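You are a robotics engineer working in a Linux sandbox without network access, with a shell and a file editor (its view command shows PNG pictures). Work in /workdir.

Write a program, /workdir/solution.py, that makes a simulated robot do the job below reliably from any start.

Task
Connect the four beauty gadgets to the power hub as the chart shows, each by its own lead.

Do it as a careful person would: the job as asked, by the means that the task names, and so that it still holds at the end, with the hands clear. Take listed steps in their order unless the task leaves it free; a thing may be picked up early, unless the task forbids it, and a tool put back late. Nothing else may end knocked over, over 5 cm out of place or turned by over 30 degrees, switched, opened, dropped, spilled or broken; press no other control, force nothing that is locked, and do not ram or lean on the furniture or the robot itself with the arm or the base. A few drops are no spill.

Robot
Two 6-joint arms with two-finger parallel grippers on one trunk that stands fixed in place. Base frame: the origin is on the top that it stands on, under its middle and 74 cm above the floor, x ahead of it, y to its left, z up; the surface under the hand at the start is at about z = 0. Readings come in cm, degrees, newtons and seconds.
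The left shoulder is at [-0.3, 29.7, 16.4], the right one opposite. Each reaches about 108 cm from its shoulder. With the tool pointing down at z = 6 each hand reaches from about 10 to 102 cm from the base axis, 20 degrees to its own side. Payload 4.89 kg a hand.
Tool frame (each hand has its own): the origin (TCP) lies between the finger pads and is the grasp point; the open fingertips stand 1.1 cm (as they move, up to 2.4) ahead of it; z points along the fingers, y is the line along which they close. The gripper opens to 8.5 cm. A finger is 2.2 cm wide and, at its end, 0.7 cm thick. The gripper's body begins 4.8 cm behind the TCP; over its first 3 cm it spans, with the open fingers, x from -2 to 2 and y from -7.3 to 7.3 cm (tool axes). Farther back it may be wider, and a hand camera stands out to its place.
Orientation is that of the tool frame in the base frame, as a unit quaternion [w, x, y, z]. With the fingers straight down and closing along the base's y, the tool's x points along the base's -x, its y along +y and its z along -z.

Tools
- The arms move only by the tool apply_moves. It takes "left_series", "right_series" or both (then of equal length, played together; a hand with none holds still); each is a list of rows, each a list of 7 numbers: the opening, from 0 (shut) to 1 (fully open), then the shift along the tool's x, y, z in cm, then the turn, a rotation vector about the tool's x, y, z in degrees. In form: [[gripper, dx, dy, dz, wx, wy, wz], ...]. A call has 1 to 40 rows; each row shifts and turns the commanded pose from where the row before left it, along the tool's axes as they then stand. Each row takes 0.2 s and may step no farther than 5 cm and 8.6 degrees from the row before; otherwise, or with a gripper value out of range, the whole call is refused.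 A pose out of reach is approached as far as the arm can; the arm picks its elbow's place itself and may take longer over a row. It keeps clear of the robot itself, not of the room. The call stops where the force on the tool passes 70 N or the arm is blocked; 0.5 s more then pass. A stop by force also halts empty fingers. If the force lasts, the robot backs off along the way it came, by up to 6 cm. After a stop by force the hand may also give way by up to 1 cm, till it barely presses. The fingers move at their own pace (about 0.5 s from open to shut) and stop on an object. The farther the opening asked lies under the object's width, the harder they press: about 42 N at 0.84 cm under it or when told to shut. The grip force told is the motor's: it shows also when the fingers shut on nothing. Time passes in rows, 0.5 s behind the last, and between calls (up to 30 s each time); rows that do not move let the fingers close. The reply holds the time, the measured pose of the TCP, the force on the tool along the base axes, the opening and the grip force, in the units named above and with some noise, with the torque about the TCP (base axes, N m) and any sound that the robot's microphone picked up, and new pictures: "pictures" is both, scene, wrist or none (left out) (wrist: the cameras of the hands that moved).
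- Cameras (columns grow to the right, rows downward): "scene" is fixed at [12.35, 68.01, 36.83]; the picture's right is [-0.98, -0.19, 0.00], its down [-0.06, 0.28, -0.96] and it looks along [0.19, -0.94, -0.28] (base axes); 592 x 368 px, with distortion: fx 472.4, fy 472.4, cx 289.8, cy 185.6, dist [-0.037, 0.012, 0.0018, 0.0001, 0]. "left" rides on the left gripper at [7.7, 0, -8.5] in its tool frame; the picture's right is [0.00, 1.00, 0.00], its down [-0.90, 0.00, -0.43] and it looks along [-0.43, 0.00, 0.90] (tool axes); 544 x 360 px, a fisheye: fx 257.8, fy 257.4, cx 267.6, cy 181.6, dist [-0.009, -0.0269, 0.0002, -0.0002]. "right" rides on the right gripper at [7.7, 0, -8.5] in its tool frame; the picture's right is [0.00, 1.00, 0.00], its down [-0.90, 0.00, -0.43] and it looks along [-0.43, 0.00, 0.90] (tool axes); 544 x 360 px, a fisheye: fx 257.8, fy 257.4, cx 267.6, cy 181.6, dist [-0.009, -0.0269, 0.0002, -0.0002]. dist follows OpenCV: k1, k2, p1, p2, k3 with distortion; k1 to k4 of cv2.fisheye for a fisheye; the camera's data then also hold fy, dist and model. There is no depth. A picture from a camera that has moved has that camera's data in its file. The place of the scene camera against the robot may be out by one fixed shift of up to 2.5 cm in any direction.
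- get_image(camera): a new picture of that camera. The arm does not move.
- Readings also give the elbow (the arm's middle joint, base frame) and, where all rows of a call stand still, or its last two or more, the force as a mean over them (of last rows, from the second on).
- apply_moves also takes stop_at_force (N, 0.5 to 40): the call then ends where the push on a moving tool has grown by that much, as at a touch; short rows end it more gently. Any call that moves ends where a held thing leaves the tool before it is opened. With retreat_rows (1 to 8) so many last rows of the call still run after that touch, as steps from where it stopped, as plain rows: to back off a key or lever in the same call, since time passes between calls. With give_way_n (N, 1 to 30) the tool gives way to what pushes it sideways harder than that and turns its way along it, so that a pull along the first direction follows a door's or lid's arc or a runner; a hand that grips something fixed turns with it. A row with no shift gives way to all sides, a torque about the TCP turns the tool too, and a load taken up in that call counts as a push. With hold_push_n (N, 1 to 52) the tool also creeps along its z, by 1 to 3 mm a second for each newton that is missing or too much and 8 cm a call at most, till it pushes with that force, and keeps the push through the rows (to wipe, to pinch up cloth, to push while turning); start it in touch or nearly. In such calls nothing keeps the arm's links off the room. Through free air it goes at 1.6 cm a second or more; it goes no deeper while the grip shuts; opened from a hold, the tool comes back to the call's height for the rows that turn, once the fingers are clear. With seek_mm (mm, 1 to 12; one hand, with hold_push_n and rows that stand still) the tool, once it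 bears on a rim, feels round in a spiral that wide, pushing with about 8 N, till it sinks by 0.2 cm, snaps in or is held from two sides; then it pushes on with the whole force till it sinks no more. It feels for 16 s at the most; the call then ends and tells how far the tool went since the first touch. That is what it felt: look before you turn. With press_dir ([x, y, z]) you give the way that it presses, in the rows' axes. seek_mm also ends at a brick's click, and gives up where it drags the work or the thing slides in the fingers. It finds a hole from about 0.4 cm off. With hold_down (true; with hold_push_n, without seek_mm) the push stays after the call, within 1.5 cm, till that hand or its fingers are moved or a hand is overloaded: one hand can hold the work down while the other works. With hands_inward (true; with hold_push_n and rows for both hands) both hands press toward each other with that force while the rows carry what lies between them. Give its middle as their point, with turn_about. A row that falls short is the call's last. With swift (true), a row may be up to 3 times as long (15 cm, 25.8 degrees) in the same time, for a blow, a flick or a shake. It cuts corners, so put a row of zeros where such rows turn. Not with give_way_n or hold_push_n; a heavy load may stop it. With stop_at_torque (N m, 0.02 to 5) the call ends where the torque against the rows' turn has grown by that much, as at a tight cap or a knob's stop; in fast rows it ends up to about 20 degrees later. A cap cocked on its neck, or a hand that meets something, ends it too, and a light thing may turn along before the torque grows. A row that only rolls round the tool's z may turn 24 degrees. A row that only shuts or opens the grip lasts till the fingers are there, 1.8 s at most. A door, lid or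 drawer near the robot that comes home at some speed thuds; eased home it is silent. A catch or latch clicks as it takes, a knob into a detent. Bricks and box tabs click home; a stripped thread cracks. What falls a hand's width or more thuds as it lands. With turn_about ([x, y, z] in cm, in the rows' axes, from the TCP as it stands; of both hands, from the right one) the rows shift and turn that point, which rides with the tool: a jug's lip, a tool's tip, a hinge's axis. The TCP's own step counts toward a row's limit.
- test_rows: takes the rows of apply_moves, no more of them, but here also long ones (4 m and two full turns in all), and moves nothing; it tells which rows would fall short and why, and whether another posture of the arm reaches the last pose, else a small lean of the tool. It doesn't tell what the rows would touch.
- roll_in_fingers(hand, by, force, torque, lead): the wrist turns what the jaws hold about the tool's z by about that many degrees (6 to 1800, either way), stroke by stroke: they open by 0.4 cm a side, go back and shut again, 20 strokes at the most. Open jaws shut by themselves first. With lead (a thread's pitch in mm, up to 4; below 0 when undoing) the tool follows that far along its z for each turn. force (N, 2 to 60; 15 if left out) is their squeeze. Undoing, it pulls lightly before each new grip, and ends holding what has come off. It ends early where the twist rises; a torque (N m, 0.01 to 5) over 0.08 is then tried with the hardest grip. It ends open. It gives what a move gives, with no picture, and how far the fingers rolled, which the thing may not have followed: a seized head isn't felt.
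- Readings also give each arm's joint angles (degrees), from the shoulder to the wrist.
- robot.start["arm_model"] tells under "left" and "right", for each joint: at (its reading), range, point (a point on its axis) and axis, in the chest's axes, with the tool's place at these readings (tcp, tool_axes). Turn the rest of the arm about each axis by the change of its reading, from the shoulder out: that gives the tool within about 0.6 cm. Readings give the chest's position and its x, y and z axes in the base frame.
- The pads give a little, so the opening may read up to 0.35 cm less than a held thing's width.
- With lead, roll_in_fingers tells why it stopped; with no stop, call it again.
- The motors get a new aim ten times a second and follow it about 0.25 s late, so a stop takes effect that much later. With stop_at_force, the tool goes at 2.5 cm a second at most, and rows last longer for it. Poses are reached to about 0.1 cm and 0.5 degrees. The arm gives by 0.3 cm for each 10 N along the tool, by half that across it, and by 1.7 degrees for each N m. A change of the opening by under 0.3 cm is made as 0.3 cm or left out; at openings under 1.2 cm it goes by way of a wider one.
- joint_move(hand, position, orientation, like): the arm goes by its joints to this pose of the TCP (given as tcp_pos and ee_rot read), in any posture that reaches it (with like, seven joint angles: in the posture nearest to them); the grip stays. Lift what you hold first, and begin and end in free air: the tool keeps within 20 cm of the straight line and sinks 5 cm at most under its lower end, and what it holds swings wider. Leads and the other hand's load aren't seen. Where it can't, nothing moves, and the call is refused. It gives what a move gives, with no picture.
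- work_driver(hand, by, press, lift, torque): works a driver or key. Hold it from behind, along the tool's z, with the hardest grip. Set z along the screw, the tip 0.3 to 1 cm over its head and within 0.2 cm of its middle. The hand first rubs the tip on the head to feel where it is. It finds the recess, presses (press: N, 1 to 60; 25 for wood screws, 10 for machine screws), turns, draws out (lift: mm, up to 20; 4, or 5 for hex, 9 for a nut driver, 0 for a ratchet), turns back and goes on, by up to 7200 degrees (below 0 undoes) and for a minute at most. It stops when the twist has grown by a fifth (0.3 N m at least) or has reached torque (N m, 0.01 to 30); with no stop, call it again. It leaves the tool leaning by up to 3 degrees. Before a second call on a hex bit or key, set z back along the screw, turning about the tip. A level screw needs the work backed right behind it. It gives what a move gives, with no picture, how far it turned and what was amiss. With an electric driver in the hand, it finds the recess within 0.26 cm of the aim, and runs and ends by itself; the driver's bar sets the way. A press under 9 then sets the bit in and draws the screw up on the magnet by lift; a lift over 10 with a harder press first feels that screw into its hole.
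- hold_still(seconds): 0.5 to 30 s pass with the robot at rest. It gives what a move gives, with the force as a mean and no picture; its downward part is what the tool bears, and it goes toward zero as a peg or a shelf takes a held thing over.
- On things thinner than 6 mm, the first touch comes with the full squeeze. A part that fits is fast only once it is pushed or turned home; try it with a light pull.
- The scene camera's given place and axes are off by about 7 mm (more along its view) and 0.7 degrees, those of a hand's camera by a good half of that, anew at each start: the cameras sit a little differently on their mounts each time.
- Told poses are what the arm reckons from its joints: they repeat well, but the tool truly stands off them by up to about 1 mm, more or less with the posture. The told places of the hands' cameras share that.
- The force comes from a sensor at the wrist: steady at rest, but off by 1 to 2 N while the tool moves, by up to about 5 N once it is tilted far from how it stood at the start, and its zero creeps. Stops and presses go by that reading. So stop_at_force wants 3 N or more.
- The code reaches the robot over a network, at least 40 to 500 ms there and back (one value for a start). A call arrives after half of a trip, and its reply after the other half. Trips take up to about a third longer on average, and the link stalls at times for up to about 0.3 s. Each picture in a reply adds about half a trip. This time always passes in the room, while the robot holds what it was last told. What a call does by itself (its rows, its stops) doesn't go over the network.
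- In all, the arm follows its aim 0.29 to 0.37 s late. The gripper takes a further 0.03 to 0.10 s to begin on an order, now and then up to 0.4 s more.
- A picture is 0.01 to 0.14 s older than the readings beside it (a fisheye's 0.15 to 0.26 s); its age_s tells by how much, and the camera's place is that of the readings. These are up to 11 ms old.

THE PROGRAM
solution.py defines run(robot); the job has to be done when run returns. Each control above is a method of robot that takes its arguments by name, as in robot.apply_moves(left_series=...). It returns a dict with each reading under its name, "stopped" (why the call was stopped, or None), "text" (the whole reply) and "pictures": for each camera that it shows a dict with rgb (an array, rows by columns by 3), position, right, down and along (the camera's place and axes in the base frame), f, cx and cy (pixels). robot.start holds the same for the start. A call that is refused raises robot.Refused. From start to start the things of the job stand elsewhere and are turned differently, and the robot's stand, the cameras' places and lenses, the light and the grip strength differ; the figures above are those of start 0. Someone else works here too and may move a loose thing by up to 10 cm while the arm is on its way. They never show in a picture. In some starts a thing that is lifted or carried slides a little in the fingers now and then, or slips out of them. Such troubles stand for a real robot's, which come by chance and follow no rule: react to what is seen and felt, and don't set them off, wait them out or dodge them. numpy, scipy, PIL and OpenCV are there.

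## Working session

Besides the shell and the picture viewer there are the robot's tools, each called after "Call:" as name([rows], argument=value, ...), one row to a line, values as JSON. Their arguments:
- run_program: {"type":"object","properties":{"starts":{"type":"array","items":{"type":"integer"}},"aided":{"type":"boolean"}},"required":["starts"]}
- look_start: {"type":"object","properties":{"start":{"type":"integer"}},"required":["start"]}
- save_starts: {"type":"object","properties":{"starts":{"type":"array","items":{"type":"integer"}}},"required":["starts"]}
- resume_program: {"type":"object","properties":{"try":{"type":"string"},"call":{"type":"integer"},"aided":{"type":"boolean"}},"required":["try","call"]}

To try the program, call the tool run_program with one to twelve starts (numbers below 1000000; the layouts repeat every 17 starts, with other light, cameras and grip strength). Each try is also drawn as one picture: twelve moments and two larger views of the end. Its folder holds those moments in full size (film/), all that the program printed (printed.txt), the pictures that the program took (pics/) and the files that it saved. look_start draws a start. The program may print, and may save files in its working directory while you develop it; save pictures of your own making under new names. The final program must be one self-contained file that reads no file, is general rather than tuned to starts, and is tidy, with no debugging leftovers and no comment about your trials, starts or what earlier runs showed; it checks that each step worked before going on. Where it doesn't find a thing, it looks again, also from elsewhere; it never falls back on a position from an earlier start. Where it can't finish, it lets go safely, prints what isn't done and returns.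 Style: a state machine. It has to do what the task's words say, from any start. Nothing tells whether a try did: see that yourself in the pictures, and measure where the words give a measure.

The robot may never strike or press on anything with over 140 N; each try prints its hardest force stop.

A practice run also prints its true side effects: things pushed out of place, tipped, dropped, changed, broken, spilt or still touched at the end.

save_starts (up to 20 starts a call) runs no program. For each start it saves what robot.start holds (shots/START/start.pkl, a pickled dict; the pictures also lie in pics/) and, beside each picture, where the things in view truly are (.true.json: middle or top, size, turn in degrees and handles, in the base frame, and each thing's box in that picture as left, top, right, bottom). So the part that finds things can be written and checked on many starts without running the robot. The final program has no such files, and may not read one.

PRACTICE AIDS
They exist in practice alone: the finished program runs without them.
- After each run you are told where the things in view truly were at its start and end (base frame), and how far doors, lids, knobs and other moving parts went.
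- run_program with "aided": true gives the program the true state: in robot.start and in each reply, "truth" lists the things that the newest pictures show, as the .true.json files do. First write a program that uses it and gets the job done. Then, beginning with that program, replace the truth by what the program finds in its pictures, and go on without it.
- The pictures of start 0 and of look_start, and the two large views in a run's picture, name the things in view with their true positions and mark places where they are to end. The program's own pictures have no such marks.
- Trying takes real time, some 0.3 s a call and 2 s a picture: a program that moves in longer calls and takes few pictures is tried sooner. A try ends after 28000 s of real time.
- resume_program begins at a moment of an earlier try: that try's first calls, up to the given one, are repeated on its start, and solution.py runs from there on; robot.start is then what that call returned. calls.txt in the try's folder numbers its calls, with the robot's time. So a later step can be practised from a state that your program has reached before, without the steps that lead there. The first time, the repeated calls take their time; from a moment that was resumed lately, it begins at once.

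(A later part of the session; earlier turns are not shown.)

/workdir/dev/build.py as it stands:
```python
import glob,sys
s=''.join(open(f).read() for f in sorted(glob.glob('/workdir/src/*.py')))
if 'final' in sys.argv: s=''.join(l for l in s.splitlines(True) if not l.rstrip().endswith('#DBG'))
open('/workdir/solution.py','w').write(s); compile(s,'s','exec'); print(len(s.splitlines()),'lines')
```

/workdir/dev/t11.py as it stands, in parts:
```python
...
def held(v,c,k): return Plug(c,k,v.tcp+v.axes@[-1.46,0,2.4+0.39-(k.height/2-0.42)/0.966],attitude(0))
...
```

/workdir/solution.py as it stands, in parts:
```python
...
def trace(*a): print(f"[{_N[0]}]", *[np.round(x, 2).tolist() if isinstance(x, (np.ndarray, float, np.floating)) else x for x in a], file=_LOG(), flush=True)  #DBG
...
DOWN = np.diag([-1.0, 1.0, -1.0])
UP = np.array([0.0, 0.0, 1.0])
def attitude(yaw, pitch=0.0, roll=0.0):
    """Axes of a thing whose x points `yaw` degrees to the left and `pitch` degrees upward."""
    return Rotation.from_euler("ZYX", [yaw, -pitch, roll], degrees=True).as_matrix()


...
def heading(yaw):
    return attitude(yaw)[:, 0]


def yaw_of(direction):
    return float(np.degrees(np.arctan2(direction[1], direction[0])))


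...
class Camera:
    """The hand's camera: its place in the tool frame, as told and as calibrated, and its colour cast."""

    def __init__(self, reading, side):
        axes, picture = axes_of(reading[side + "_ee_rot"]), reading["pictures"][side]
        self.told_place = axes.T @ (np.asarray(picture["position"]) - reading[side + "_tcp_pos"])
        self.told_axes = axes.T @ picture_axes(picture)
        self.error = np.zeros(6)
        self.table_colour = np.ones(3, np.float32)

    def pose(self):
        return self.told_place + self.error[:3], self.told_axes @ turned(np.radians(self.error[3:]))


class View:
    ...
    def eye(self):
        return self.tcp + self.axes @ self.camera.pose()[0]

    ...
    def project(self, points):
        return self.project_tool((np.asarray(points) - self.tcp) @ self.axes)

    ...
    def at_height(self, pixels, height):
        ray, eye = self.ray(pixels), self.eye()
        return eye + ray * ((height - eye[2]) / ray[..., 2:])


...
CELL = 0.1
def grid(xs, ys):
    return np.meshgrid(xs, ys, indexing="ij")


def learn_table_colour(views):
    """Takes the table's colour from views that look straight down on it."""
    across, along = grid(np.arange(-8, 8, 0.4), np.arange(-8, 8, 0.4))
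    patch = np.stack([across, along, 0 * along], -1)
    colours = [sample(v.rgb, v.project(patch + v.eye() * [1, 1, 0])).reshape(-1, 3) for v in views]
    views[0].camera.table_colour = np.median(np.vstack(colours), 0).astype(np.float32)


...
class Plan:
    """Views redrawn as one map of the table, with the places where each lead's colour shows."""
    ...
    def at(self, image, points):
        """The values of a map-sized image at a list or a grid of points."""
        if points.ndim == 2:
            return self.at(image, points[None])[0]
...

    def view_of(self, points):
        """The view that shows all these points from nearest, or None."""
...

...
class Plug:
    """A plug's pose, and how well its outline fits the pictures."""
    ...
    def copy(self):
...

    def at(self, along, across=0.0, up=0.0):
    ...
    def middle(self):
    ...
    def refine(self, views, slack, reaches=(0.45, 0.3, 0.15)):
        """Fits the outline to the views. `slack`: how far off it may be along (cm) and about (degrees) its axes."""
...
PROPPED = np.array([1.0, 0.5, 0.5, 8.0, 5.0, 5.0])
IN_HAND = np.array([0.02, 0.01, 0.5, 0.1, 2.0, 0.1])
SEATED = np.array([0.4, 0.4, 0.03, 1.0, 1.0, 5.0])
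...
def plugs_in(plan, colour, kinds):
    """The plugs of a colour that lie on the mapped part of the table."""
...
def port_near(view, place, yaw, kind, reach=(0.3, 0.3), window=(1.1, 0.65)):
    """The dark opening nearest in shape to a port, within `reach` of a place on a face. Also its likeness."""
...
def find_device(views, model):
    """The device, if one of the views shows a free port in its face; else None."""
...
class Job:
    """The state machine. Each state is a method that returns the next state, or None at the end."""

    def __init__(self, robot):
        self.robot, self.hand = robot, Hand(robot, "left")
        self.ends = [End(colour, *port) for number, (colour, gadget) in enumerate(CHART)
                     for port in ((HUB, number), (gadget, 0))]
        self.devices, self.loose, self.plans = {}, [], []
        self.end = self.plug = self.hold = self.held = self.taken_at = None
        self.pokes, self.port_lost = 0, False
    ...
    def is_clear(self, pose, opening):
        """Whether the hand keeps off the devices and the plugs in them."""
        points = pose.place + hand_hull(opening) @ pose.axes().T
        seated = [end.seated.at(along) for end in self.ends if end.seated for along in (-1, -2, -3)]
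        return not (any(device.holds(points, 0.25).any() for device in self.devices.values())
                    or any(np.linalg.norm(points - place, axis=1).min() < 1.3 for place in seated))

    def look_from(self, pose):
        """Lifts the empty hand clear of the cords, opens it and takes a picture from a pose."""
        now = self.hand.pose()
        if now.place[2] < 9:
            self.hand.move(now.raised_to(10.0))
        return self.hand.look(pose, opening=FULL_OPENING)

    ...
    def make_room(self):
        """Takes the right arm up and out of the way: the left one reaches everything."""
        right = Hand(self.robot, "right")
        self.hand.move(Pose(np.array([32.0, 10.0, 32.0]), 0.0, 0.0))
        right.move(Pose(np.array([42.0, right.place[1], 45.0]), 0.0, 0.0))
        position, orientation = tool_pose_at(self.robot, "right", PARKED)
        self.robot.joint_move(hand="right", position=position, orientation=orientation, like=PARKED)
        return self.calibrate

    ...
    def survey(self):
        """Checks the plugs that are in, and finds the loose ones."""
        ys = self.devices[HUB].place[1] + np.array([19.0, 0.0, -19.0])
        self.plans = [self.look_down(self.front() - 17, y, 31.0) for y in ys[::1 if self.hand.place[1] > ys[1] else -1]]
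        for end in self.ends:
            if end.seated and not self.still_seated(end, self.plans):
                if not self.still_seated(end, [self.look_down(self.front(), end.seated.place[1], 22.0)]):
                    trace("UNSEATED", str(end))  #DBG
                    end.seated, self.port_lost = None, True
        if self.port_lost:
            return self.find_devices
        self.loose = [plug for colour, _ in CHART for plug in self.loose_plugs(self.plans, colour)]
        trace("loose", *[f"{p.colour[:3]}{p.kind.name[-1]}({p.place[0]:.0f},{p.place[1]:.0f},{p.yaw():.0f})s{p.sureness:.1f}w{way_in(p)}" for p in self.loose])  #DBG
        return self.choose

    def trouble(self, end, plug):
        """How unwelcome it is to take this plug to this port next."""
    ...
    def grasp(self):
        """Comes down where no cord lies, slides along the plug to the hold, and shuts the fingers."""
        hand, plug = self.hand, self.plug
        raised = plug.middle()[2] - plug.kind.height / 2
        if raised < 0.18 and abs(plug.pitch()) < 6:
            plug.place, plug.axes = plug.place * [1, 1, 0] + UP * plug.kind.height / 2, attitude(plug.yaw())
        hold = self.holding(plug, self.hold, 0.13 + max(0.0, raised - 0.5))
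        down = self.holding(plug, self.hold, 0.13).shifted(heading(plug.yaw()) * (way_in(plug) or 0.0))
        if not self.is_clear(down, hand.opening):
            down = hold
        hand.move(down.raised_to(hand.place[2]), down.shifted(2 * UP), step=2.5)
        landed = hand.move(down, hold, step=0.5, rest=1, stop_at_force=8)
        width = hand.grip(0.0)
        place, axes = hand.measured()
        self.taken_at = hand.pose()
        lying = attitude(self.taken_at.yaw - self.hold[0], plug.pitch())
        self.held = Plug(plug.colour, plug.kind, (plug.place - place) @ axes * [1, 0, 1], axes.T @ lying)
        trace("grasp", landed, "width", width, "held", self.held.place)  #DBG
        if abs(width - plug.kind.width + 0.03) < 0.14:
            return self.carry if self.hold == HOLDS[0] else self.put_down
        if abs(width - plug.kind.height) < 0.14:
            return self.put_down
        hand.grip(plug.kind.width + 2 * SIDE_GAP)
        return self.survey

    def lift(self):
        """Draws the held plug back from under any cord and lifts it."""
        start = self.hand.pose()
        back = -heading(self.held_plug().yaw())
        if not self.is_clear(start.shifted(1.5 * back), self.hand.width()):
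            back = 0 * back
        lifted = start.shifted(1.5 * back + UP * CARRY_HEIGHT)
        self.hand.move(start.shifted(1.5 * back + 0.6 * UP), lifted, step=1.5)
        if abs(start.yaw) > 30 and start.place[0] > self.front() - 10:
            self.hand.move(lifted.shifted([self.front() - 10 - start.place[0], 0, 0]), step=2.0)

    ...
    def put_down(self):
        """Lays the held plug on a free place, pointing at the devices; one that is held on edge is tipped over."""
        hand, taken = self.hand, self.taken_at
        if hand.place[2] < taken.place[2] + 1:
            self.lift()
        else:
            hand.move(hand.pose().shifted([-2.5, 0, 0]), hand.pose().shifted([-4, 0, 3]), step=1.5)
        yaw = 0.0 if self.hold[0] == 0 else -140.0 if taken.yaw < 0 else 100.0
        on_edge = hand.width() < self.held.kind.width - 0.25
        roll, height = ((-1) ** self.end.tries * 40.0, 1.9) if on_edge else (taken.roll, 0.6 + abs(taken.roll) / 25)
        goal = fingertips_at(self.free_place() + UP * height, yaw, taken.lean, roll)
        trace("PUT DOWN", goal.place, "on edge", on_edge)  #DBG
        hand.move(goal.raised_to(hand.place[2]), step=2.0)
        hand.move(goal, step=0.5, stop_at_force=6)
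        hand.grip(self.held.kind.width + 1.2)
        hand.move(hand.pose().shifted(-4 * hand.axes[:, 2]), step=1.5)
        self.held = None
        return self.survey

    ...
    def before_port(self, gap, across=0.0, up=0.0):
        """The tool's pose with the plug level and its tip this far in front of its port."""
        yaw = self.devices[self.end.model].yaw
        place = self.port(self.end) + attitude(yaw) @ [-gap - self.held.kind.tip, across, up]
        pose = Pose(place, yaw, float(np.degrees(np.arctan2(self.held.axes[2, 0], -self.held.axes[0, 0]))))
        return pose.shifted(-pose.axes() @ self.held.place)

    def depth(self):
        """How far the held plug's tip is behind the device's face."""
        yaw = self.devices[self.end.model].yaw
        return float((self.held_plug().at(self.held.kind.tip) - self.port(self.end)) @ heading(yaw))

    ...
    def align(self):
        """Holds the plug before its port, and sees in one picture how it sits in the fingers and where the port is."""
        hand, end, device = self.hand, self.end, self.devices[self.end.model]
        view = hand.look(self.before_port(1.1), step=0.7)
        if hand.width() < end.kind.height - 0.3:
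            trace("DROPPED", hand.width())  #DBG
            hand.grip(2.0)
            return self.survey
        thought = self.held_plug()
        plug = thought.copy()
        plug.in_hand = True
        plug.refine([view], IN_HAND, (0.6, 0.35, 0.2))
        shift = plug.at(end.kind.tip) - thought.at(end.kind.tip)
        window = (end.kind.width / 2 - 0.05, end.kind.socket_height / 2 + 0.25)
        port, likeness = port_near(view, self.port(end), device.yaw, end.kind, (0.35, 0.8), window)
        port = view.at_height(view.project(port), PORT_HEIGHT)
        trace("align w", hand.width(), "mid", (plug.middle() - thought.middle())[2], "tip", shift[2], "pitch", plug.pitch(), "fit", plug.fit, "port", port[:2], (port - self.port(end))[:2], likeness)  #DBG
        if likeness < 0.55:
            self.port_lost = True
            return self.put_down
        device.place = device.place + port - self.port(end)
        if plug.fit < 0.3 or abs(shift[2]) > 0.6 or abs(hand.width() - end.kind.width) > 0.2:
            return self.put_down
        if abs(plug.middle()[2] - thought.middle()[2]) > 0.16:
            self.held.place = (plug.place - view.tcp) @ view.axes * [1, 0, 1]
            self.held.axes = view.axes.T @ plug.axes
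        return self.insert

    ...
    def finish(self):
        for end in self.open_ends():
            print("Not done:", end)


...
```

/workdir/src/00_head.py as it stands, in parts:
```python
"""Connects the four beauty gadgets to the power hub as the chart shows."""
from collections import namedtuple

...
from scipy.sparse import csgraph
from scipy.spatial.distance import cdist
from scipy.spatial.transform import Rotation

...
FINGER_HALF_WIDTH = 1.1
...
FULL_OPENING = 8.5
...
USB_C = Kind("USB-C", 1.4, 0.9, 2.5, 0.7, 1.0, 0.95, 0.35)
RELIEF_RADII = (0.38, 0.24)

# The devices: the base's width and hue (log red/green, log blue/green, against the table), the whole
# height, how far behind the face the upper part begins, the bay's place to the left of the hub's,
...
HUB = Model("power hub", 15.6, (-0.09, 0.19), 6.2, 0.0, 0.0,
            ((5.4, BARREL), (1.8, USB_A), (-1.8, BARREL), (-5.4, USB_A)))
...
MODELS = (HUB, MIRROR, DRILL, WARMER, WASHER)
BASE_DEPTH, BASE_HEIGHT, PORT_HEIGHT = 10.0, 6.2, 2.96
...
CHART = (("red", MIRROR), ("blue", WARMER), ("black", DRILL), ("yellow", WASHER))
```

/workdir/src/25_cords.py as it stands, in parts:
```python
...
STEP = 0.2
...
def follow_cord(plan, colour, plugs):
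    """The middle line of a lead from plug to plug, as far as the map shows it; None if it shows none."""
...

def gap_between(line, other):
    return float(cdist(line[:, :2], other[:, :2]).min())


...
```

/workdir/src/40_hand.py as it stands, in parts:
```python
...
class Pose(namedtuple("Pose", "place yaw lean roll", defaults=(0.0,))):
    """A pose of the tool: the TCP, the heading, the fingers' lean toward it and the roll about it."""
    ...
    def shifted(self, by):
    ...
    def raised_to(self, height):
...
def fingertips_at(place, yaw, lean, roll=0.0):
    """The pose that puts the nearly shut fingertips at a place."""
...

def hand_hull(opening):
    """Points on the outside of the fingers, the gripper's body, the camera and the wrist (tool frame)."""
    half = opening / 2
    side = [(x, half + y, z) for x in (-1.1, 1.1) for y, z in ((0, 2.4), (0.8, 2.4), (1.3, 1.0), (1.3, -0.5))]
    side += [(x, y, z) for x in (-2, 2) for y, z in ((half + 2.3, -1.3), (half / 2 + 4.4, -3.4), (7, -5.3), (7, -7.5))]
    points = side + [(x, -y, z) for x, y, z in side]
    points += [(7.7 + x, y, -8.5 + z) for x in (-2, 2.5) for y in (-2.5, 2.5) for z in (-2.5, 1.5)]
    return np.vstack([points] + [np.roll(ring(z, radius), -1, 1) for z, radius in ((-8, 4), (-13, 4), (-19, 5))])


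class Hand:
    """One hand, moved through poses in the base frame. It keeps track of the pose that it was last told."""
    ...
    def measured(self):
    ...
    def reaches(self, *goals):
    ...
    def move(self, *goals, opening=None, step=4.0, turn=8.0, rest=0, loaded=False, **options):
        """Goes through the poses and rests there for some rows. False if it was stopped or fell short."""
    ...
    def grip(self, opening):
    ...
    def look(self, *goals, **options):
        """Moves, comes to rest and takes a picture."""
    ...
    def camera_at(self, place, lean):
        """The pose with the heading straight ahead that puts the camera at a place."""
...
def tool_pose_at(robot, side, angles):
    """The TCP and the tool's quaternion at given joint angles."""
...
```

View /workdir/view/m.png

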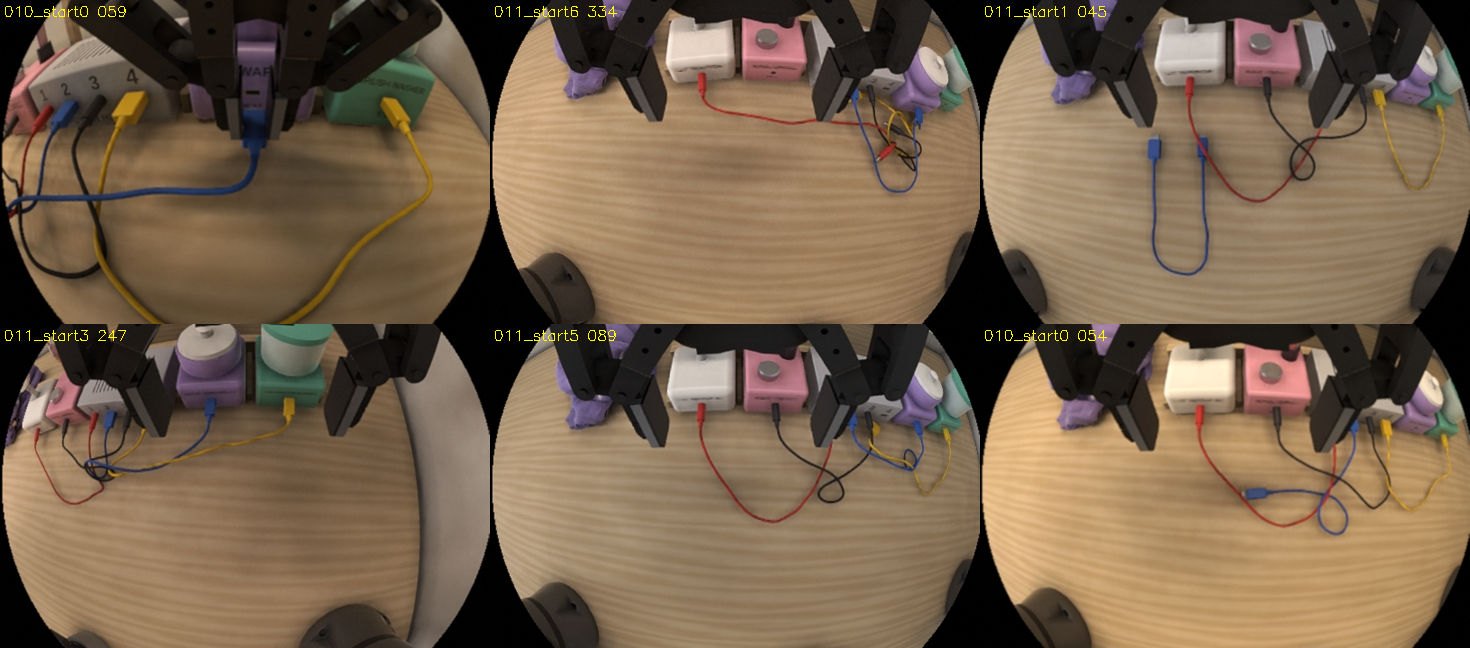

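```bash
cd /workdir && cp src/50_job.py dev/old_job.py && python3 - <<'EOF'
import re
s=open('src/25_cords.py').read()
s=s[:s.index('def gap_between')]
s+='''def gap_to(area, points):
    """How far some points keep from the convex area around others; below 0 where they enter it."""
    hull = cv2.convexHull(np.array(area, np.float32)[:, :2].copy())
    return -max(cv2.pointPolygonTest(hull, (float(x), float(y)), True) for x, y, _ in points)


def clutter(plan, colour, place, yaw, width):
    """How much cord lies where the open fingers would stand around a thing of this width (0 to 1)."""
    xs, ys = grid(np.arange(-1.3, 1.31, CELL), np.linspace(-1, 1, 41) * (width / 2 + SIDE_GAP + 0.85))
    points = place + np.stack([xs, ys, 0 * xs], -1) @ attitude(yaw).T
    own = plan.at(plan.masks[colour], points)
    foreign = plan.at(plan.leads, points) - own
    return float(np.mean(foreign * (np.abs(ys) > width / 2 - 0.2) + own * (np.abs(ys) > width / 2 + 0.4)))


def way_in(plan, plug):
    """How far ahead of their hold on a plug the fingers can come down clear of all cords; None if nowhere."""
    for shift in sorted(np.arange(-6, 5.1, 0.5), key=lambda shift: abs(shift + 0.4) if shift else 0):
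        if clutter(plan, plug.colour, plug.at(HOLD_AT + shift), plug.yaw(), plug.kind.width) < CLEAR:
            return float(shift)
    return None


class End:
    """One end of a connection: a port, and the plug once it is in."""

    def __init__(self, colour, model, number):
        self.colour, self.model, self.number = colour, model, number
        self.kind = model.ports[number][1]
        self.seated = None

    def __str__(self):
        port = f"port {self.number + 1} of the " if self.model is HUB else "the "
        return f"the {self.colour} lead in {port}{self.model.name}"


class Lead:
    """A lead: its two ends, and what was last seen of it on the table."""

    def __init__(self, colour, number, gadget):
        self.colour, self.ends = colour, [End(colour, HUB, number), End(colour, gadget, 0)]
        self.plugs, self.line = [], None
        self.moves = self.tries = 0

    def open_ends(self):
        return [end for end in self.ends if end.seated is None]

    def is_loose(self):
        return len(self.open_ends()) == 2

    def plugs_on(self, plan):
        """The lead's plugs that lie on the table, the surest first."""
        seated = np.array([end.seated.at(along) for end in self.ends if end.seated for along in (0, -1, -2, -3)])

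        def is_seated(plug):
            places = plug.view.at_height(plug.view.project(seated), 0.5)
            return np.linalg.norm(places - plug.middle(), axis=1).min() < 1.3

        plugs = plugs_in(plan, self.colour, {end.kind for end in self.open_ends()})
        plugs = [plug for plug in plugs if plug.sureness > 0.15 and (self.is_loose() or not is_seated(plug))]
        return sorted(plugs, key=lambda plug: -plug.sureness)[:len(self.open_ends())]

    def find(self, plan):
        """Finds the free plugs and the cord: anticlockwise if it is loose, else from its free end."""
        self.plugs = sorted(self.plugs_on(plan), key=lambda plug: -plug.place[1])
        line = self.line = follow_cord(plan, self.colour, self.plugs)
        if line is None:
            return
        if self.is_loose():
            backward = cv2.contourArea(line[:, :2].astype(np.float32), True) < 0
        else:
            seated = next(end.seated for end in self.ends if end.seated)
            backward = not self.plugs and np.diff(np.linalg.norm(line[[0, -1]] - seated.place, axis=1))[0] > 0
        self.line = line[::-1] if backward else line

    def is_found(self):
        if self.is_loose():
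            return self.line is not None and len(self.line) * STEP > 0.88 * LEAD_LENGTH
        return bool(self.plugs)

    def handle(self):
        """The point of the line to move the lead by: its middle, or close behind the one free plug."""
        return len(self.line) // 2 if self.is_loose() else min(round(8 / STEP), len(self.line) - 1)

    def holds(self, plan):
        """Points of the line with room for the fingers, with the cord's heading there; near the handle first."""
        indices = sorted(range(30, len(self.line) - 30, 4), key=lambda index: abs(index - self.handle()))
        for index in indices[:30 if self.is_loose() else 12]:
            tangent = yaw_of(self.line[index + 4] - self.line[index - 4])
            if clutter(plan, self.colour, self.line[index], tangent, CORD_ROOM) < CLEAR:
                yield index, tangent
'''
open('src/25_cords.py','w').write(s)

s=open('src/00_head.py').read()
s=s.replace("from scipy.spatial.distance import cdist\n","")
s=s.replace("RELIEF_RADII = (0.38, 0.24)\n","RELIEF_RADII = (0.38, 0.24)\nLEAD_LENGTH = 40.0\n")
s+='''
# How the work is done.
LEAN = 15.0            # degrees, of the fingers while they hold a plug
HOLD_AT = -1.45        # cm from the front of a plug's body: where the fingertips hold it
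SIDE_GAP = 0.45        # cm between each open finger and what it is to take
CORD_ROOM = 0.8        # cm, the width that is allowed for a cord
CLEAR = 0.008          # the share of the fingers' place that other cords may cover
CARRY_HEIGHT = 4.5     # cm, of the fingertips with a plug
SNAG = 6.0             # N, a pull that means that a lead has caught on something
MOST_PUSH = 55.0       # N
STIFFNESS = 26.0       # N/cm, of the arm behind a plug
MOST_TRIES = 10        # at the plugs of one lead
MOST_MOVES = 7         # of one lead by its cord
PARKED = [15.0, -5.0, 0.0, 45.0, 100.0, 90.0, 0.0]
SEARCH = ((0, 0), (0, 0.13), (0, -0.13), (0.13, 0), (-0.13, 0), (0, 0.28), (0, -0.28))
'''
open('src/00_head.py','w').write(s)

s=open('src/40_hand.py').read()
s=s.replace("""    return np.vstack([points] + [np.roll""","""    points += [(-6, y, z) for y in (-2, 2) for z in (-12.7, -8.3)]
    return np.vstack([points] + [np.roll""")
s=s.replace('''def hand_hull(opening):''','''def on_table(place, yaw, lean, height=0.13):
    """The pose over a place with the lowest corner of the fingertips at a height, within the wrist's range."""
    dip = FINGER_HALF_WIDTH * abs(np.sin(np.radians(lean)))
    return fingertips_at(place * [1, 1, 0] + UP * (height + dip), (yaw + 235) % 360 - 235, lean)


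def hand_hull(opening):''')
open('src/40_hand.py','w').write(s)
EOF
cat > src/50_job.py <<'EOF'


# ---------------------------------------------------------------- the job

class Job:
    """The state machine. Each state is a method that returns the next state, or None at the end."""

    def __init__(self, robot):
        self.robot, self.hand = robot, Hand(robot, "left")
        self.leads = [Lead(colour, number, gadget) for number, (colour, gadget) in enumerate(CHART)]
        self.ends = [end for lead in self.leads for end in lead.ends]
        self.devices, self.plan, self.doubted = {}, None, []
        self.lead = self.moved = self.laid = self.hanging = None
        self.end = self.plug = self.held = self.way = self.taken_at = None
        self.pokes, self.port_lost = 0, False

    def run(self):
        state = self.make_room
        while state is not None:
            state = state()
        self.finish()

    # ---- where things are

    def front(self):
        return self.devices[HUB].place[0]

    def port(self, end):
        return self.devices[end.model].port(end.number)

    def ports(self, ends):
        """The places of those of these ports that were found, the left one first."""
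        return sorted((self.port(end) for end in ends if end.model in self.devices), key=lambda port: -port[1])

    def loop(self, lead):
        """The corners of the part of the table that a lead covers once it is in."""
        ports = self.ports(lead.ends)
        return ports + [port - [7, 0, 0] for port in ports] + [np.mean(ports, 0) - [16.5, y, 0] for y in (-3, 3)]

    def others_lying(self, lead):
        return [other for other in self.leads if other is not lead and other.is_loose() and other.line is not None]

    def blockers(self, lead):
        """The loose leads that this one would cover."""
        return [other for other in self.others_lying(lead)
                if other.moves < MOST_MOVES and gap_to(self.loop(lead), other.line[::5]) < 2.0]

    def is_clear(self, pose, opening):
        """Whether the hand keeps off the devices and the plugs in them."""
        points = pose.place + hand_hull(opening) @ pose.axes().T
        seated = [end.seated.at(along) for end in self.ends if end.seated for along in (-1, -2, -3)]
        return not (any(device.holds(points, 0.25).any() for device in self.devices.values())
                    or any(np.linalg.norm(points - place, axis=1).min() < 1.3 for place in seated))

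    def look_from(self, pose):
        """Lifts the empty hand clear of the cords, opens it and takes a picture from a pose."""
        now = self.hand.pose()
        if now.place[2] < 9:
            self.hand.move(now.raised_to(10.0))
        return self.hand.look(pose, opening=FULL_OPENING)

    def look_down(self, place, height):
        """A view from above a place, or from as near to that as the arm gets."""
        nearest = min(place[0], self.front() - 11)
        for x in np.append(np.arange(nearest, self.front() - 17, 4.0), max(nearest, self.front() - 17)):
            pose = self.hand.camera_at([x, np.clip(place[1], -42, 36), height], -17.0)
            if x >= self.front() - 17 or self.hand.reaches(pose):
                return self.look_from(pose)

    def look_along(self, x, offsets):
        """Views from high above, in a row along the devices."""
        ys = self.devices[HUB].place[1] + np.array(offsets)
        return [self.look_down((x, y), 33.0) for y in ys[::1 if self.hand.place[1] > ys.mean() else -1]]

    def table_plan(self, views):
        return Plan(views, (-4.0, -54.0), (self.front() - 0.3, 44.0))

    def shows_seated(self, end, view):
        """Whether the view shows the plug where it went home."""
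        plug = end.seated.copy().refine([view], SEATED)
        trace("   seated", str(end), plug.fit, plug.place - end.seated.place, plug.yaw()) if plug.fit < 0.5 or np.linalg.norm(plug.place - end.seated.place) > 0.35 else 0  #DBG
        return plug.fit > 0.3 and np.linalg.norm(plug.place - end.seated.place) < 0.6

    # ---- states: getting ready

    def make_room(self):
        """Takes the right arm up and out of the way: the left one reaches everything."""
        right = Hand(self.robot, "right")
        self.hand.move(Pose(np.array([32.0, 10.0, 32.0]), 0.0, 0.0))
        right.move(Pose(np.array([42.0, right.place[1], 45.0]), 0.0, 0.0))
        position, orientation = tool_pose_at(self.robot, "right", PARKED)
        self.robot.joint_move(hand="right", position=position, orientation=orientation, like=PARKED)
        return self.calibrate

    def calibrate(self):
        views = [self.look_from(self.hand.camera_at([24.0, y, 31.0], -15.0)) for y in (10.0, -10.0, -28.0)]
        misfit = calibrate(views)
        learn_table_colour(views)
        trace("calibrate", misfit, self.hand.camera.error)  #DBG
        return self.find_devices

    def find_devices(self):
        """Looks at the faces for free ports."""
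        views = [self.look_from(Pose(np.array([28.0, y, 15.0]), 0.0, 22.0)) for y in (-34.0, -14.0, 8.0)]
        for model in MODELS:
            if any(end.model is model and (end.seated is None or end in self.doubted) for end in self.ends):
                device = find_device(views, model)
                trace(model.name, device and (device.place.round(2).tolist(), round(device.yaw, 1), round(device.score, 2)))  #DBG
                if device:
                    self.devices[model] = device
        for end in self.doubted:
            view = min(views, key=lambda view: abs(view.eye()[1] - self.port(end)[1]))
            if port_near(view, self.port(end), self.devices[end.model].yaw, end.kind)[1] > 0.6:
                trace("UNSEATED", str(end))  #DBG
                end.seated = None
        self.port_lost = False
        return self.survey if HUB in self.devices else None

    def survey(self):
        """Checks the plugs that are in and finds the leads that are not; looks on where it misses one."""
        self.plan = self.table_plan(self.look_along(self.front() - 16, (30, 15, 0, -15, -30)))
        for end in self.ends:
            if end.seated and end not in self.doubted:
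                view = self.plan.view_of(np.array([end.seated.at(0, side) for side in (-1, 1)]))
                if not (view and self.shows_seated(end, view)
                        or self.shows_seated(end, self.look_down(end.seated.place, 22.0))):
                    self.doubted.append(end)
                    self.port_lost = True
        if self.port_lost:
            return self.find_devices
        self.doubted = [end for end in self.doubted if end.seated]
        for x in (self.front() - 30, self.front() - 11, None):
            leads = [lead for lead in self.leads if lead.open_ends()]
            for lead in leads:
                lead.find(self.plan)
            trace("seen", *[f"{l.colour[:3]}[{'-' if l.line is None else round(len(l.line)*STEP)}]" + "".join(f"{p.kind.name[-1]}({p.middle()[0]:.0f},{p.middle()[1]:.0f},{p.yaw():.0f})" for p in l.plugs) for l in leads])  #DBG
            if x is None or all(lead.is_found() for lead in leads):
                return self.choose
            self.plan = self.table_plan(self.plan.views + self.look_along(x, (38, 22, 7, -8, -23)))

    def awkwardness(self, lead, plug):
        """How far it is from easy to begin a loose lead with this plug; 0 if it is easy."""
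        way = way_in(self.plan, plug)
        cost = max(0.0, abs(plug.yaw()) - 40) / 10 + (8.0 if way is None else 2.0 if way else 0.0)
        if len(lead.plugs) < 2:
            return cost + 1.0
        order = 1 if plug is lead.plugs[0] else -1
        mate, (port, mate_port) = lead.plugs[::order][1], self.ports(lead.ends)[::order]
        return (cost + max(0.0, np.linalg.norm(port - plug.place) - 14)
                + max(0.0, np.linalg.norm(mate_port - mate.place) - 19)
                + max(0.0, 4 - order * (port[1] - mate.place[1])))

    def lies_ready(self, lead):
        """Whether a loose lead can be plugged in from where it lies, without disturbing another."""
        if not lead.plugs:
            return False
        awkward = min(self.awkwardness(lead, plug) for plug in lead.plugs)
        if lead is self.laid or lead.moves >= MOST_MOVES:
            return awkward < 2.5 * lead.moves + 4
        swept = list(lead.line) + self.loop(lead)
        return awkward == 0 and all(gap_to(swept, other.line[::5]) > 1.5 for other in self.others_lying(lead))

    def choose(self):
        """Keeps to one lead till it is in: clears its place, lays it before its ports, and plugs it in."""
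        leads = [lead for lead in self.leads if lead.open_ends() and lead.line is not None
                 and lead.tries < MOST_TRIES and len(self.ports(lead.ends)) == 2
                 and (lead.plugs or lead.moves < MOST_MOVES)]
        if not leads:
            return None
        lead = self.lead = min(leads, key=lambda lead: (lead.is_loose(), lead is not self.lead, len(self.blockers(lead))))
        if lead.is_loose() and self.blockers(lead):
            self.moved = self.blockers(lead)[0]
            return self.take_cord
        if lead.moves < MOST_MOVES and not (self.lies_ready(lead) if lead.is_loose() else lead.plugs):
            self.moved = lead
            return self.take_cord
        self.plug = min(lead.plugs, key=lambda plug: self.awkwardness(lead, plug))
        lead.tries += 1
        trace("==", lead.colour, "plug at", self.plug.middle(), "try", lead.tries)  #DBG
        return self.inspect

    # ---- states: moving a lead by its cord

    def take_cord(self):
        """Takes the cord where nothing else lies and lifts it till the free plugs hang from the fingers."""
        hand, lead = self.hand, self.moved
        lead.moves += 1
        was = lead.line[lead.handle()]
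        plan = self.table_plan(self.plan.views + [self.look_down(was + [3, 0, 0], 22.0)])
        lead.find(plan)
        trace("== move", lead.colour, "for", self.lead.colour, "handle", was, "moves", lead.moves)  #DBG
        if lead.line is None or np.linalg.norm(lead.line[lead.handle()] - was) > 4:
            trace("GONE")  #DBG
            return self.survey
        opening = CORD_ROOM + 2 * SIDE_GAP
        for (index, tangent), lean, turn in itertools.product(lead.holds(plan), (0, 15, -15), (0, 180)):
            hold = on_table(lead.line[index], tangent + turn, lean)
            length = STEP * (max(index, len(lead.line) - index) if lead.is_loose() else index)
            top = hold.shifted(UP * (length + 3.5))
            if self.is_clear(hold, opening) and hand.reaches(hold.shifted(8 * UP), hold, top):
                break
        else:
            trace("NO HOLD")  #DBG
            return self.survey
        hand.move(hold.raised_to(hand.place[2]), hold.shifted(2 * UP), opening=opening)
        landed = hand.move(hold, step=0.5, stop_at_force=8)
        width = hand.grip(0.0)
        trace("cord", index, len(lead.line), hold.place, hold.yaw, lean, landed, "w", width)  #DBG
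        self.hanging = length, (-90 if lead.is_loose() else 180) + turn
        if width < 0.5 and hand.move(top, step=2.0, stop_at_force=SNAG):
            return self.lay_cord
        hand.move(hold.shifted(UP), step=2.0, stop_at_force=SNAG)
        hand.grip(opening)
        return self.survey

    def landings(self, lead, ends, trouble=lambda place: 0.0):
        """Places to lay the plugs for these ends, the best first: clear of other cords, and near their ports."""
        aim = np.mean(self.ports(ends), 0) * [1, 1, 0] - [9.5, 0, 0]
        xs, ys = grid(np.arange(-3.3, 3.31, 0.3), np.linspace(-1, 1, 41) * (6.0 if len(ends) == 2 else 2.6))
        room, others = np.stack([xs, ys, 0 * xs], -1), self.plan.leads - self.plan.masks[lead.colour]
        places = [np.array([self.front() - gap, y, 0.0]) for gap in (9.5, 12.0, 14.5) for y in np.arange(-42.0, 35.0)]
        return sorted(places, key=lambda place: 400 * self.plan.at(others, place + room).mean()
                      + np.linalg.norm(place - aim) * (0.8 if lead is self.lead else 0.3) + trouble(place))

    def in_the_way(self, place):
        """How much the lead that is being moved would be in the way of others if its plugs lay at a place."""
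        lead, shape = self.moved, place + [(x, y, 0) for x in range(-17, 4, 2) for y in (-4, 0, 4)]
        cost = sum(12.0 for other in self.others_lying(lead) if gap_to(other.line[::5], shape) < 1.0)
        if lead is not self.lead:
            cost = 2 * cost + sum((100.0 if other is self.lead else 6.0) for other in self.others_lying(lead)
                                  if gap_to(self.loop(other), shape) < 3.0)
        return cost

    def lay_cord(self):
        """Sets the hanging plugs down and draws the cord back from them, so that they point at the devices."""
        hand, lead, (length, yaw) = self.hand, self.moved, self.hanging
        radius, angles = 0.83 * length, np.linspace(np.pi / 2, 0, 7)
        heights = 0.5 + radius * np.sin(angles) + (length + 3 - radius) * (angles / angles[0]) ** 7
        places = self.landings(lead, lead.open_ends(), self.in_the_way) if lead.is_loose() else self.landings(lead, lead.open_ends())
        for place, lean in itertools.product(places[:60], (0, 15, -15)):
            path = [on_table(place - [radius * np.cos(angle), 0, 0], yaw, lean, height)
                    for angle, height in zip(angles, heights)]
            if hand.reaches(*path[::3]):
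                break
        else:
            trace("NO LANDING")  #DBG
            path = [hand.pose(), hand.pose().raised_to(3.5)]
        trace("lay at", place, lean, "F", hand.force(), "w", hand.width())  #DBG
        if hand.move(path[0], step=2.0, rest=3, stop_at_force=SNAG):
            hand.move(*path[1:], step=1.5, stop_at_force=SNAG)
            self.laid = lead
        else:
            hand.move(hand.pose().raised_to(5.0), step=2.0, stop_at_force=SNAG)
        hand.grip(CORD_ROOM + 2 * SIDE_GAP)
        return self.survey

    # ---- states: taking a plug

    def inspect(self):
        """Looks at the chosen plug from straight above, and again from just over the hold."""
        lead, was = self.lead, self.plug.middle()
        view = self.look_down(was - [2, 0, 0], 22.0)
        plan = Plan([view], was - 12, (min(was[0] + 12, self.front() - 0.3), was[1] + 12))
        plugs = [plug for plug in lead.plugs_on(plan) if np.linalg.norm(plug.middle() - was) < 1.5]
        if not plugs:
            trace("GONE")  #DBG
            return self.survey
        plug = self.plug = plugs[0]
        self.way, opening = way_in(plan, plug), max(end.kind.width for end in lead.open_ends()) + 2 * SIDE_GAP
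        poses = [on_table(plug.at(HOLD_AT), plug.yaw(), LEAN, height) for height in (5.2, 0.13)]
        if not (all(self.is_clear(pose, opening) for pose in poses) and self.hand.reaches(*poses)):
            trace("NO HOLD")  #DBG
            self.moved = lead
            return self.take_cord
        close = self.hand.look(poses[0].shifted(2 * UP), poses[0], opening=opening)
        plug.refine([view, close], PROPPED)
        trace("plug", plug.kind.name, plug.place, "ypr", Rotation.from_matrix(plug.axes).as_euler("ZYX", degrees=True).round().tolist(), "fit", plug.fit, "way", self.way)  #DBG
        return self.grasp if plug.fit > 0.3 else self.survey

    def grasp(self):
        """Comes down where no cord lies, slides along the plug to the hold, and shuts the fingers.

        The width between the fingers tells which plug of the lead it is.
        """
        hand, plug, opening = self.hand, self.plug, self.hand.opening
        raised = plug.middle()[2] - plug.kind.height / 2
        hold = on_table(plug.at(HOLD_AT), plug.yaw(), LEAN, 0.13 + max(0.0, raised - 0.5))
        down = on_table(plug.at(HOLD_AT + (self.way or 0.0)), plug.yaw(), LEAN)
        if not self.is_clear(down, opening):
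            down = hold
        hand.move(down.raised_to(hand.place[2]), down.shifted(2 * UP), step=2.5)
        landed = hand.move(down, hold, step=0.5, rest=1, stop_at_force=8)
        width = hand.grip(0.0)
        ends = sorted(self.lead.open_ends(), key=lambda end: abs(self.port(end)[1] - plug.place[1]))
        if len(self.lead.plugs) == 2 and self.lead.is_loose():
            side = np.sign(plug.place[1] - np.mean([other.place[1] for other in self.lead.plugs]))
            ends.sort(key=lambda end: -side * self.port(end)[1])
        flat = [end for end in ends if abs(width - end.kind.width + 0.03) < 0.14]
        on_edge = [end for end in ends if abs(width - end.kind.height) < 0.14]
        trace("grasp", landed, "width", width, "raised", raised, *map(str, flat[:1]))  #DBG
        if not flat + on_edge:
            hand.grip(opening)
            return self.survey
        self.end, self.taken_at = (flat + on_edge)[0], hand.pose()
        front, pitch = plug.place, plug.pitch()
        if raised < 0.18 and abs(pitch) < 6:
            front, pitch = front * [1, 1, 0] + UP * self.end.kind.height / 2, 0.0
        place, axes = hand.measured()
        self.held = Plug(plug.colour, self.end.kind, (front - place) @ axes * [1, 0, 1],
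                         axes.T @ attitude(self.taken_at.yaw, pitch))
        return self.carry if flat else self.put_down

    def lift(self):
        """Draws the held plug back from under any cord and lifts it."""
        start = self.hand.pose()
        back = -heading(start.yaw) * self.is_clear(start.shifted(-1.5 * heading(start.yaw)), self.hand.width())
        lifted = start.shifted(1.5 * back + UP * CARRY_HEIGHT)
        self.hand.move(start.shifted(1.5 * back + 0.6 * UP), lifted, step=1.5, stop_at_force=SNAG)
        if abs(start.yaw) > 30 and start.place[0] > self.front() - 10:
            self.hand.move(lifted.shifted([self.front() - 10 - start.place[0], 0, 0]), step=2.0, stop_at_force=SNAG)

    def put_down(self):
        """Lays the held plug on a free place, pointing at the devices; one that is held on edge is tipped over."""
        hand = self.hand
        if hand.place[2] < self.taken_at.place[2] + 1:
            self.lift()
        else:
            hand.move(hand.pose().shifted([-2.5, 0, 0]), hand.pose().shifted([-4, 0, 2]), step=1.5, stop_at_force=2 * SNAG)
        on_edge = hand.width() < self.held.kind.width - 0.25
        roll, height = ((-1) ** self.lead.tries * 40.0, 1.9) if on_edge else (0.0, 0.6)
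        goal = fingertips_at(self.landings(self.lead, [self.end])[0] + UP * height, 0.0, LEAN, roll)
        trace("PUT DOWN", goal.place, "on edge", on_edge)  #DBG
        hand.move(goal.raised_to(hand.place[2]), step=2.0, stop_at_force=SNAG)
        hand.move(hand.pose().raised_to(goal.place[2]), step=0.5, stop_at_force=SNAG)
        hand.grip(self.held.kind.width + 1.2)
        hand.move(hand.pose().shifted(-4 * hand.axes[:, 2]), step=1.5)
        self.held = None
        return self.survey

    # ---- states: plugging in

    def held_plug(self):
        place, axes = self.hand.measured()
        return Plug(self.held.colour, self.held.kind, place + axes @ self.held.place, axes @ self.held.axes)

    def before_port(self, gap, across=0.0, up=0.0):
        """The tool's pose with the plug level and its tip this far in front of its port."""
        yaw = self.devices[self.end.model].yaw
        place = self.port(self.end) + attitude(yaw) @ [-gap - self.held.kind.tip, across, up]
        pose = Pose(place, yaw, float(np.degrees(np.arctan2(self.held.axes[2, 0], -self.held.axes[0, 0]))))
        return pose.shifted(-pose.axes() @ self.held.place)

    def depth(self):
        """How far the held plug's tip is behind the device's face."""
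        yaw = self.devices[self.end.model].yaw
        return float((self.held_plug().at(self.held.kind.tip) - self.port(self.end)) @ heading(yaw))

    def carry(self):
        self.lift()
        over = self.before_port(3.0).raised_to(self.taken_at.place[2] + CARRY_HEIGHT)
        self.pokes = 0
        return self.align if self.hand.move(over, step=2.0, stop_at_force=SNAG) else self.put_down

    def align(self):
        """Holds the plug before its port, and sees in one picture how it sits in the fingers and where the port is."""
        hand, end, device = self.hand, self.end, self.devices[self.end.model]
        view = hand.look(self.before_port(1.1), step=0.7)
        if hand.width() < end.kind.height - 0.3:
            trace("DROPPED", hand.width())  #DBG
            hand.grip(2.0)
            self.held = None
            return self.survey
        thought = self.held_plug()
        plug = thought.copy()
        plug.in_hand = True
        plug.refine([view], IN_HAND, (0.6, 0.35, 0.2))
        shift = plug.at(end.kind.tip) - thought.at(end.kind.tip)
        window = (end.kind.width / 2 - 0.05, end.kind.socket_height / 2 + 0.25)
        port, likeness = port_near(view, self.port(end), device.yaw, end.kind, (0.35, 0.8), window)
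        port = view.at_height(view.project(port), PORT_HEIGHT)
        trace("align w", hand.width(), "mid", (plug.middle() - thought.middle())[2], "tip", shift[2], "pitch", plug.pitch(), "fit", plug.fit, "port", port[:2], (port - self.port(end))[:2], likeness)  #DBG
        if likeness < 0.55:
            self.port_lost = True
            return self.put_down
        device.place = device.place + port - self.port(end)
        if plug.fit < 0.3 or abs(shift[2]) > 0.6 or abs(hand.width() - end.kind.width) > 0.2:
            return self.put_down
        if abs(plug.middle()[2] - thought.middle()[2]) > 0.16:
            self.held.place = (plug.place - view.tcp) @ view.axes * [1, 0, 1]
            self.held.axes = view.axes.T @ plug.axes
        return self.insert

    def push(self, aim, gives_up):
        """Pushes toward the port in steps, giving way sideways. True if the plug was heard to snap home."""
        hand, into = self.hand, heading(self.devices[self.end.model].yaw)
        snaps, home = hand.snaps, False
        log = []  #DBG
        for _ in range(14):
            hand.move(aim, step=0.25, rest=2, loaded=True)
            force = -float(hand.force() @ into)
            log.append(f"{self.depth():.2f}/{force:.0f}" + "!" * (hand.snaps > snaps))  #DBG
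            if home or force > MOST_PUSH - 3 or hand.snaps == snaps and gives_up(force):
                break
            home = hand.snaps > snaps
            aim = aim.shifted(into * min(0.4, (MOST_PUSH - force) / STIFFNESS) + (hand.force() + force * into) / 70)
        trace("  push", self.pokes, *log, (self.held_plug().at(self.end.kind.tip) - self.port(self.end))[1:], hand.force()[1:])  #DBG
        hand.move(hand.pose()._replace(place=hand.measured()[0]), step=0.5, rest=1, loaded=True)
        return hand.snaps > snaps

    def insert(self):
        """Pushes the plug in. Where its tip meets the face, it tries again a little to one side."""
        ready = self.before_port(0.35, *SEARCH[self.pokes])
        self.hand.move(ready, step=0.5, rest=1)
        if self.push(ready.shifted(heading(ready.yaw) * 0.75),
                     lambda force: force > 22 and self.depth() < 0.25 or force > 18 and self.depth() > 1.4):
            return self.release
        if self.depth() > 0.4:
            return self.press_home
        self.pokes += 1
        self.hand.move(self.before_port(0.6, *SEARCH[self.pokes - 1]), step=0.5)
        return self.align if self.pokes < len(SEARCH) else self.put_down

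    def press_home(self):
        """The plug is part of the way in and slides in the fingers: they push it from behind its body instead."""
        hand, kind = self.hand, self.held.kind
        behind = self.before_port(kind.body + HOLD_AT + FINGER_HALF_WIDTH + 0.2)
        hand.grip(kind.width + 0.6)
        hand.move(behind, step=0.5, stop_at_force=8)
        width = hand.grip(2 * RELIEF_RADII[0] + 0.05)
        trace("PRESS HOME", width)  #DBG
        if self.push(behind.shifted(heading(behind.yaw) * 0.6), lambda force: self.depth() > 0):
            return self.release
        self.doubted.append(self.end)
        self.port_lost = True
        return self.release

    def release(self):
        hand, end = self.hand, self.end
        end.seated = Plug(end.colour, end.kind, self.port(end), attitude(self.devices[end.model].yaw))
        self.held = None
        hand.grip(end.kind.width + 0.8)
        hand.move(hand.pose().shifted(-3 * hand.axes[:, 2]), step=1.0)
        return self.survey

    def finish(self):
        for end in self.ends:
            if end.seated is None:
                print("Not done:", end)
            elif end in self.doubted:
                print("Not sure of:", end)


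def run(robot):
    Job(robot).run()
EOF
sed -i 's/^from collections import namedtuple/import itertools\nfrom collections import namedtuple/' src/00_head.py
python3 dev/build.py && python3 -m pyflakes solution.py 2>&1 | head
```

```text
1326 lines
python3.13: No module named pyflakes
```

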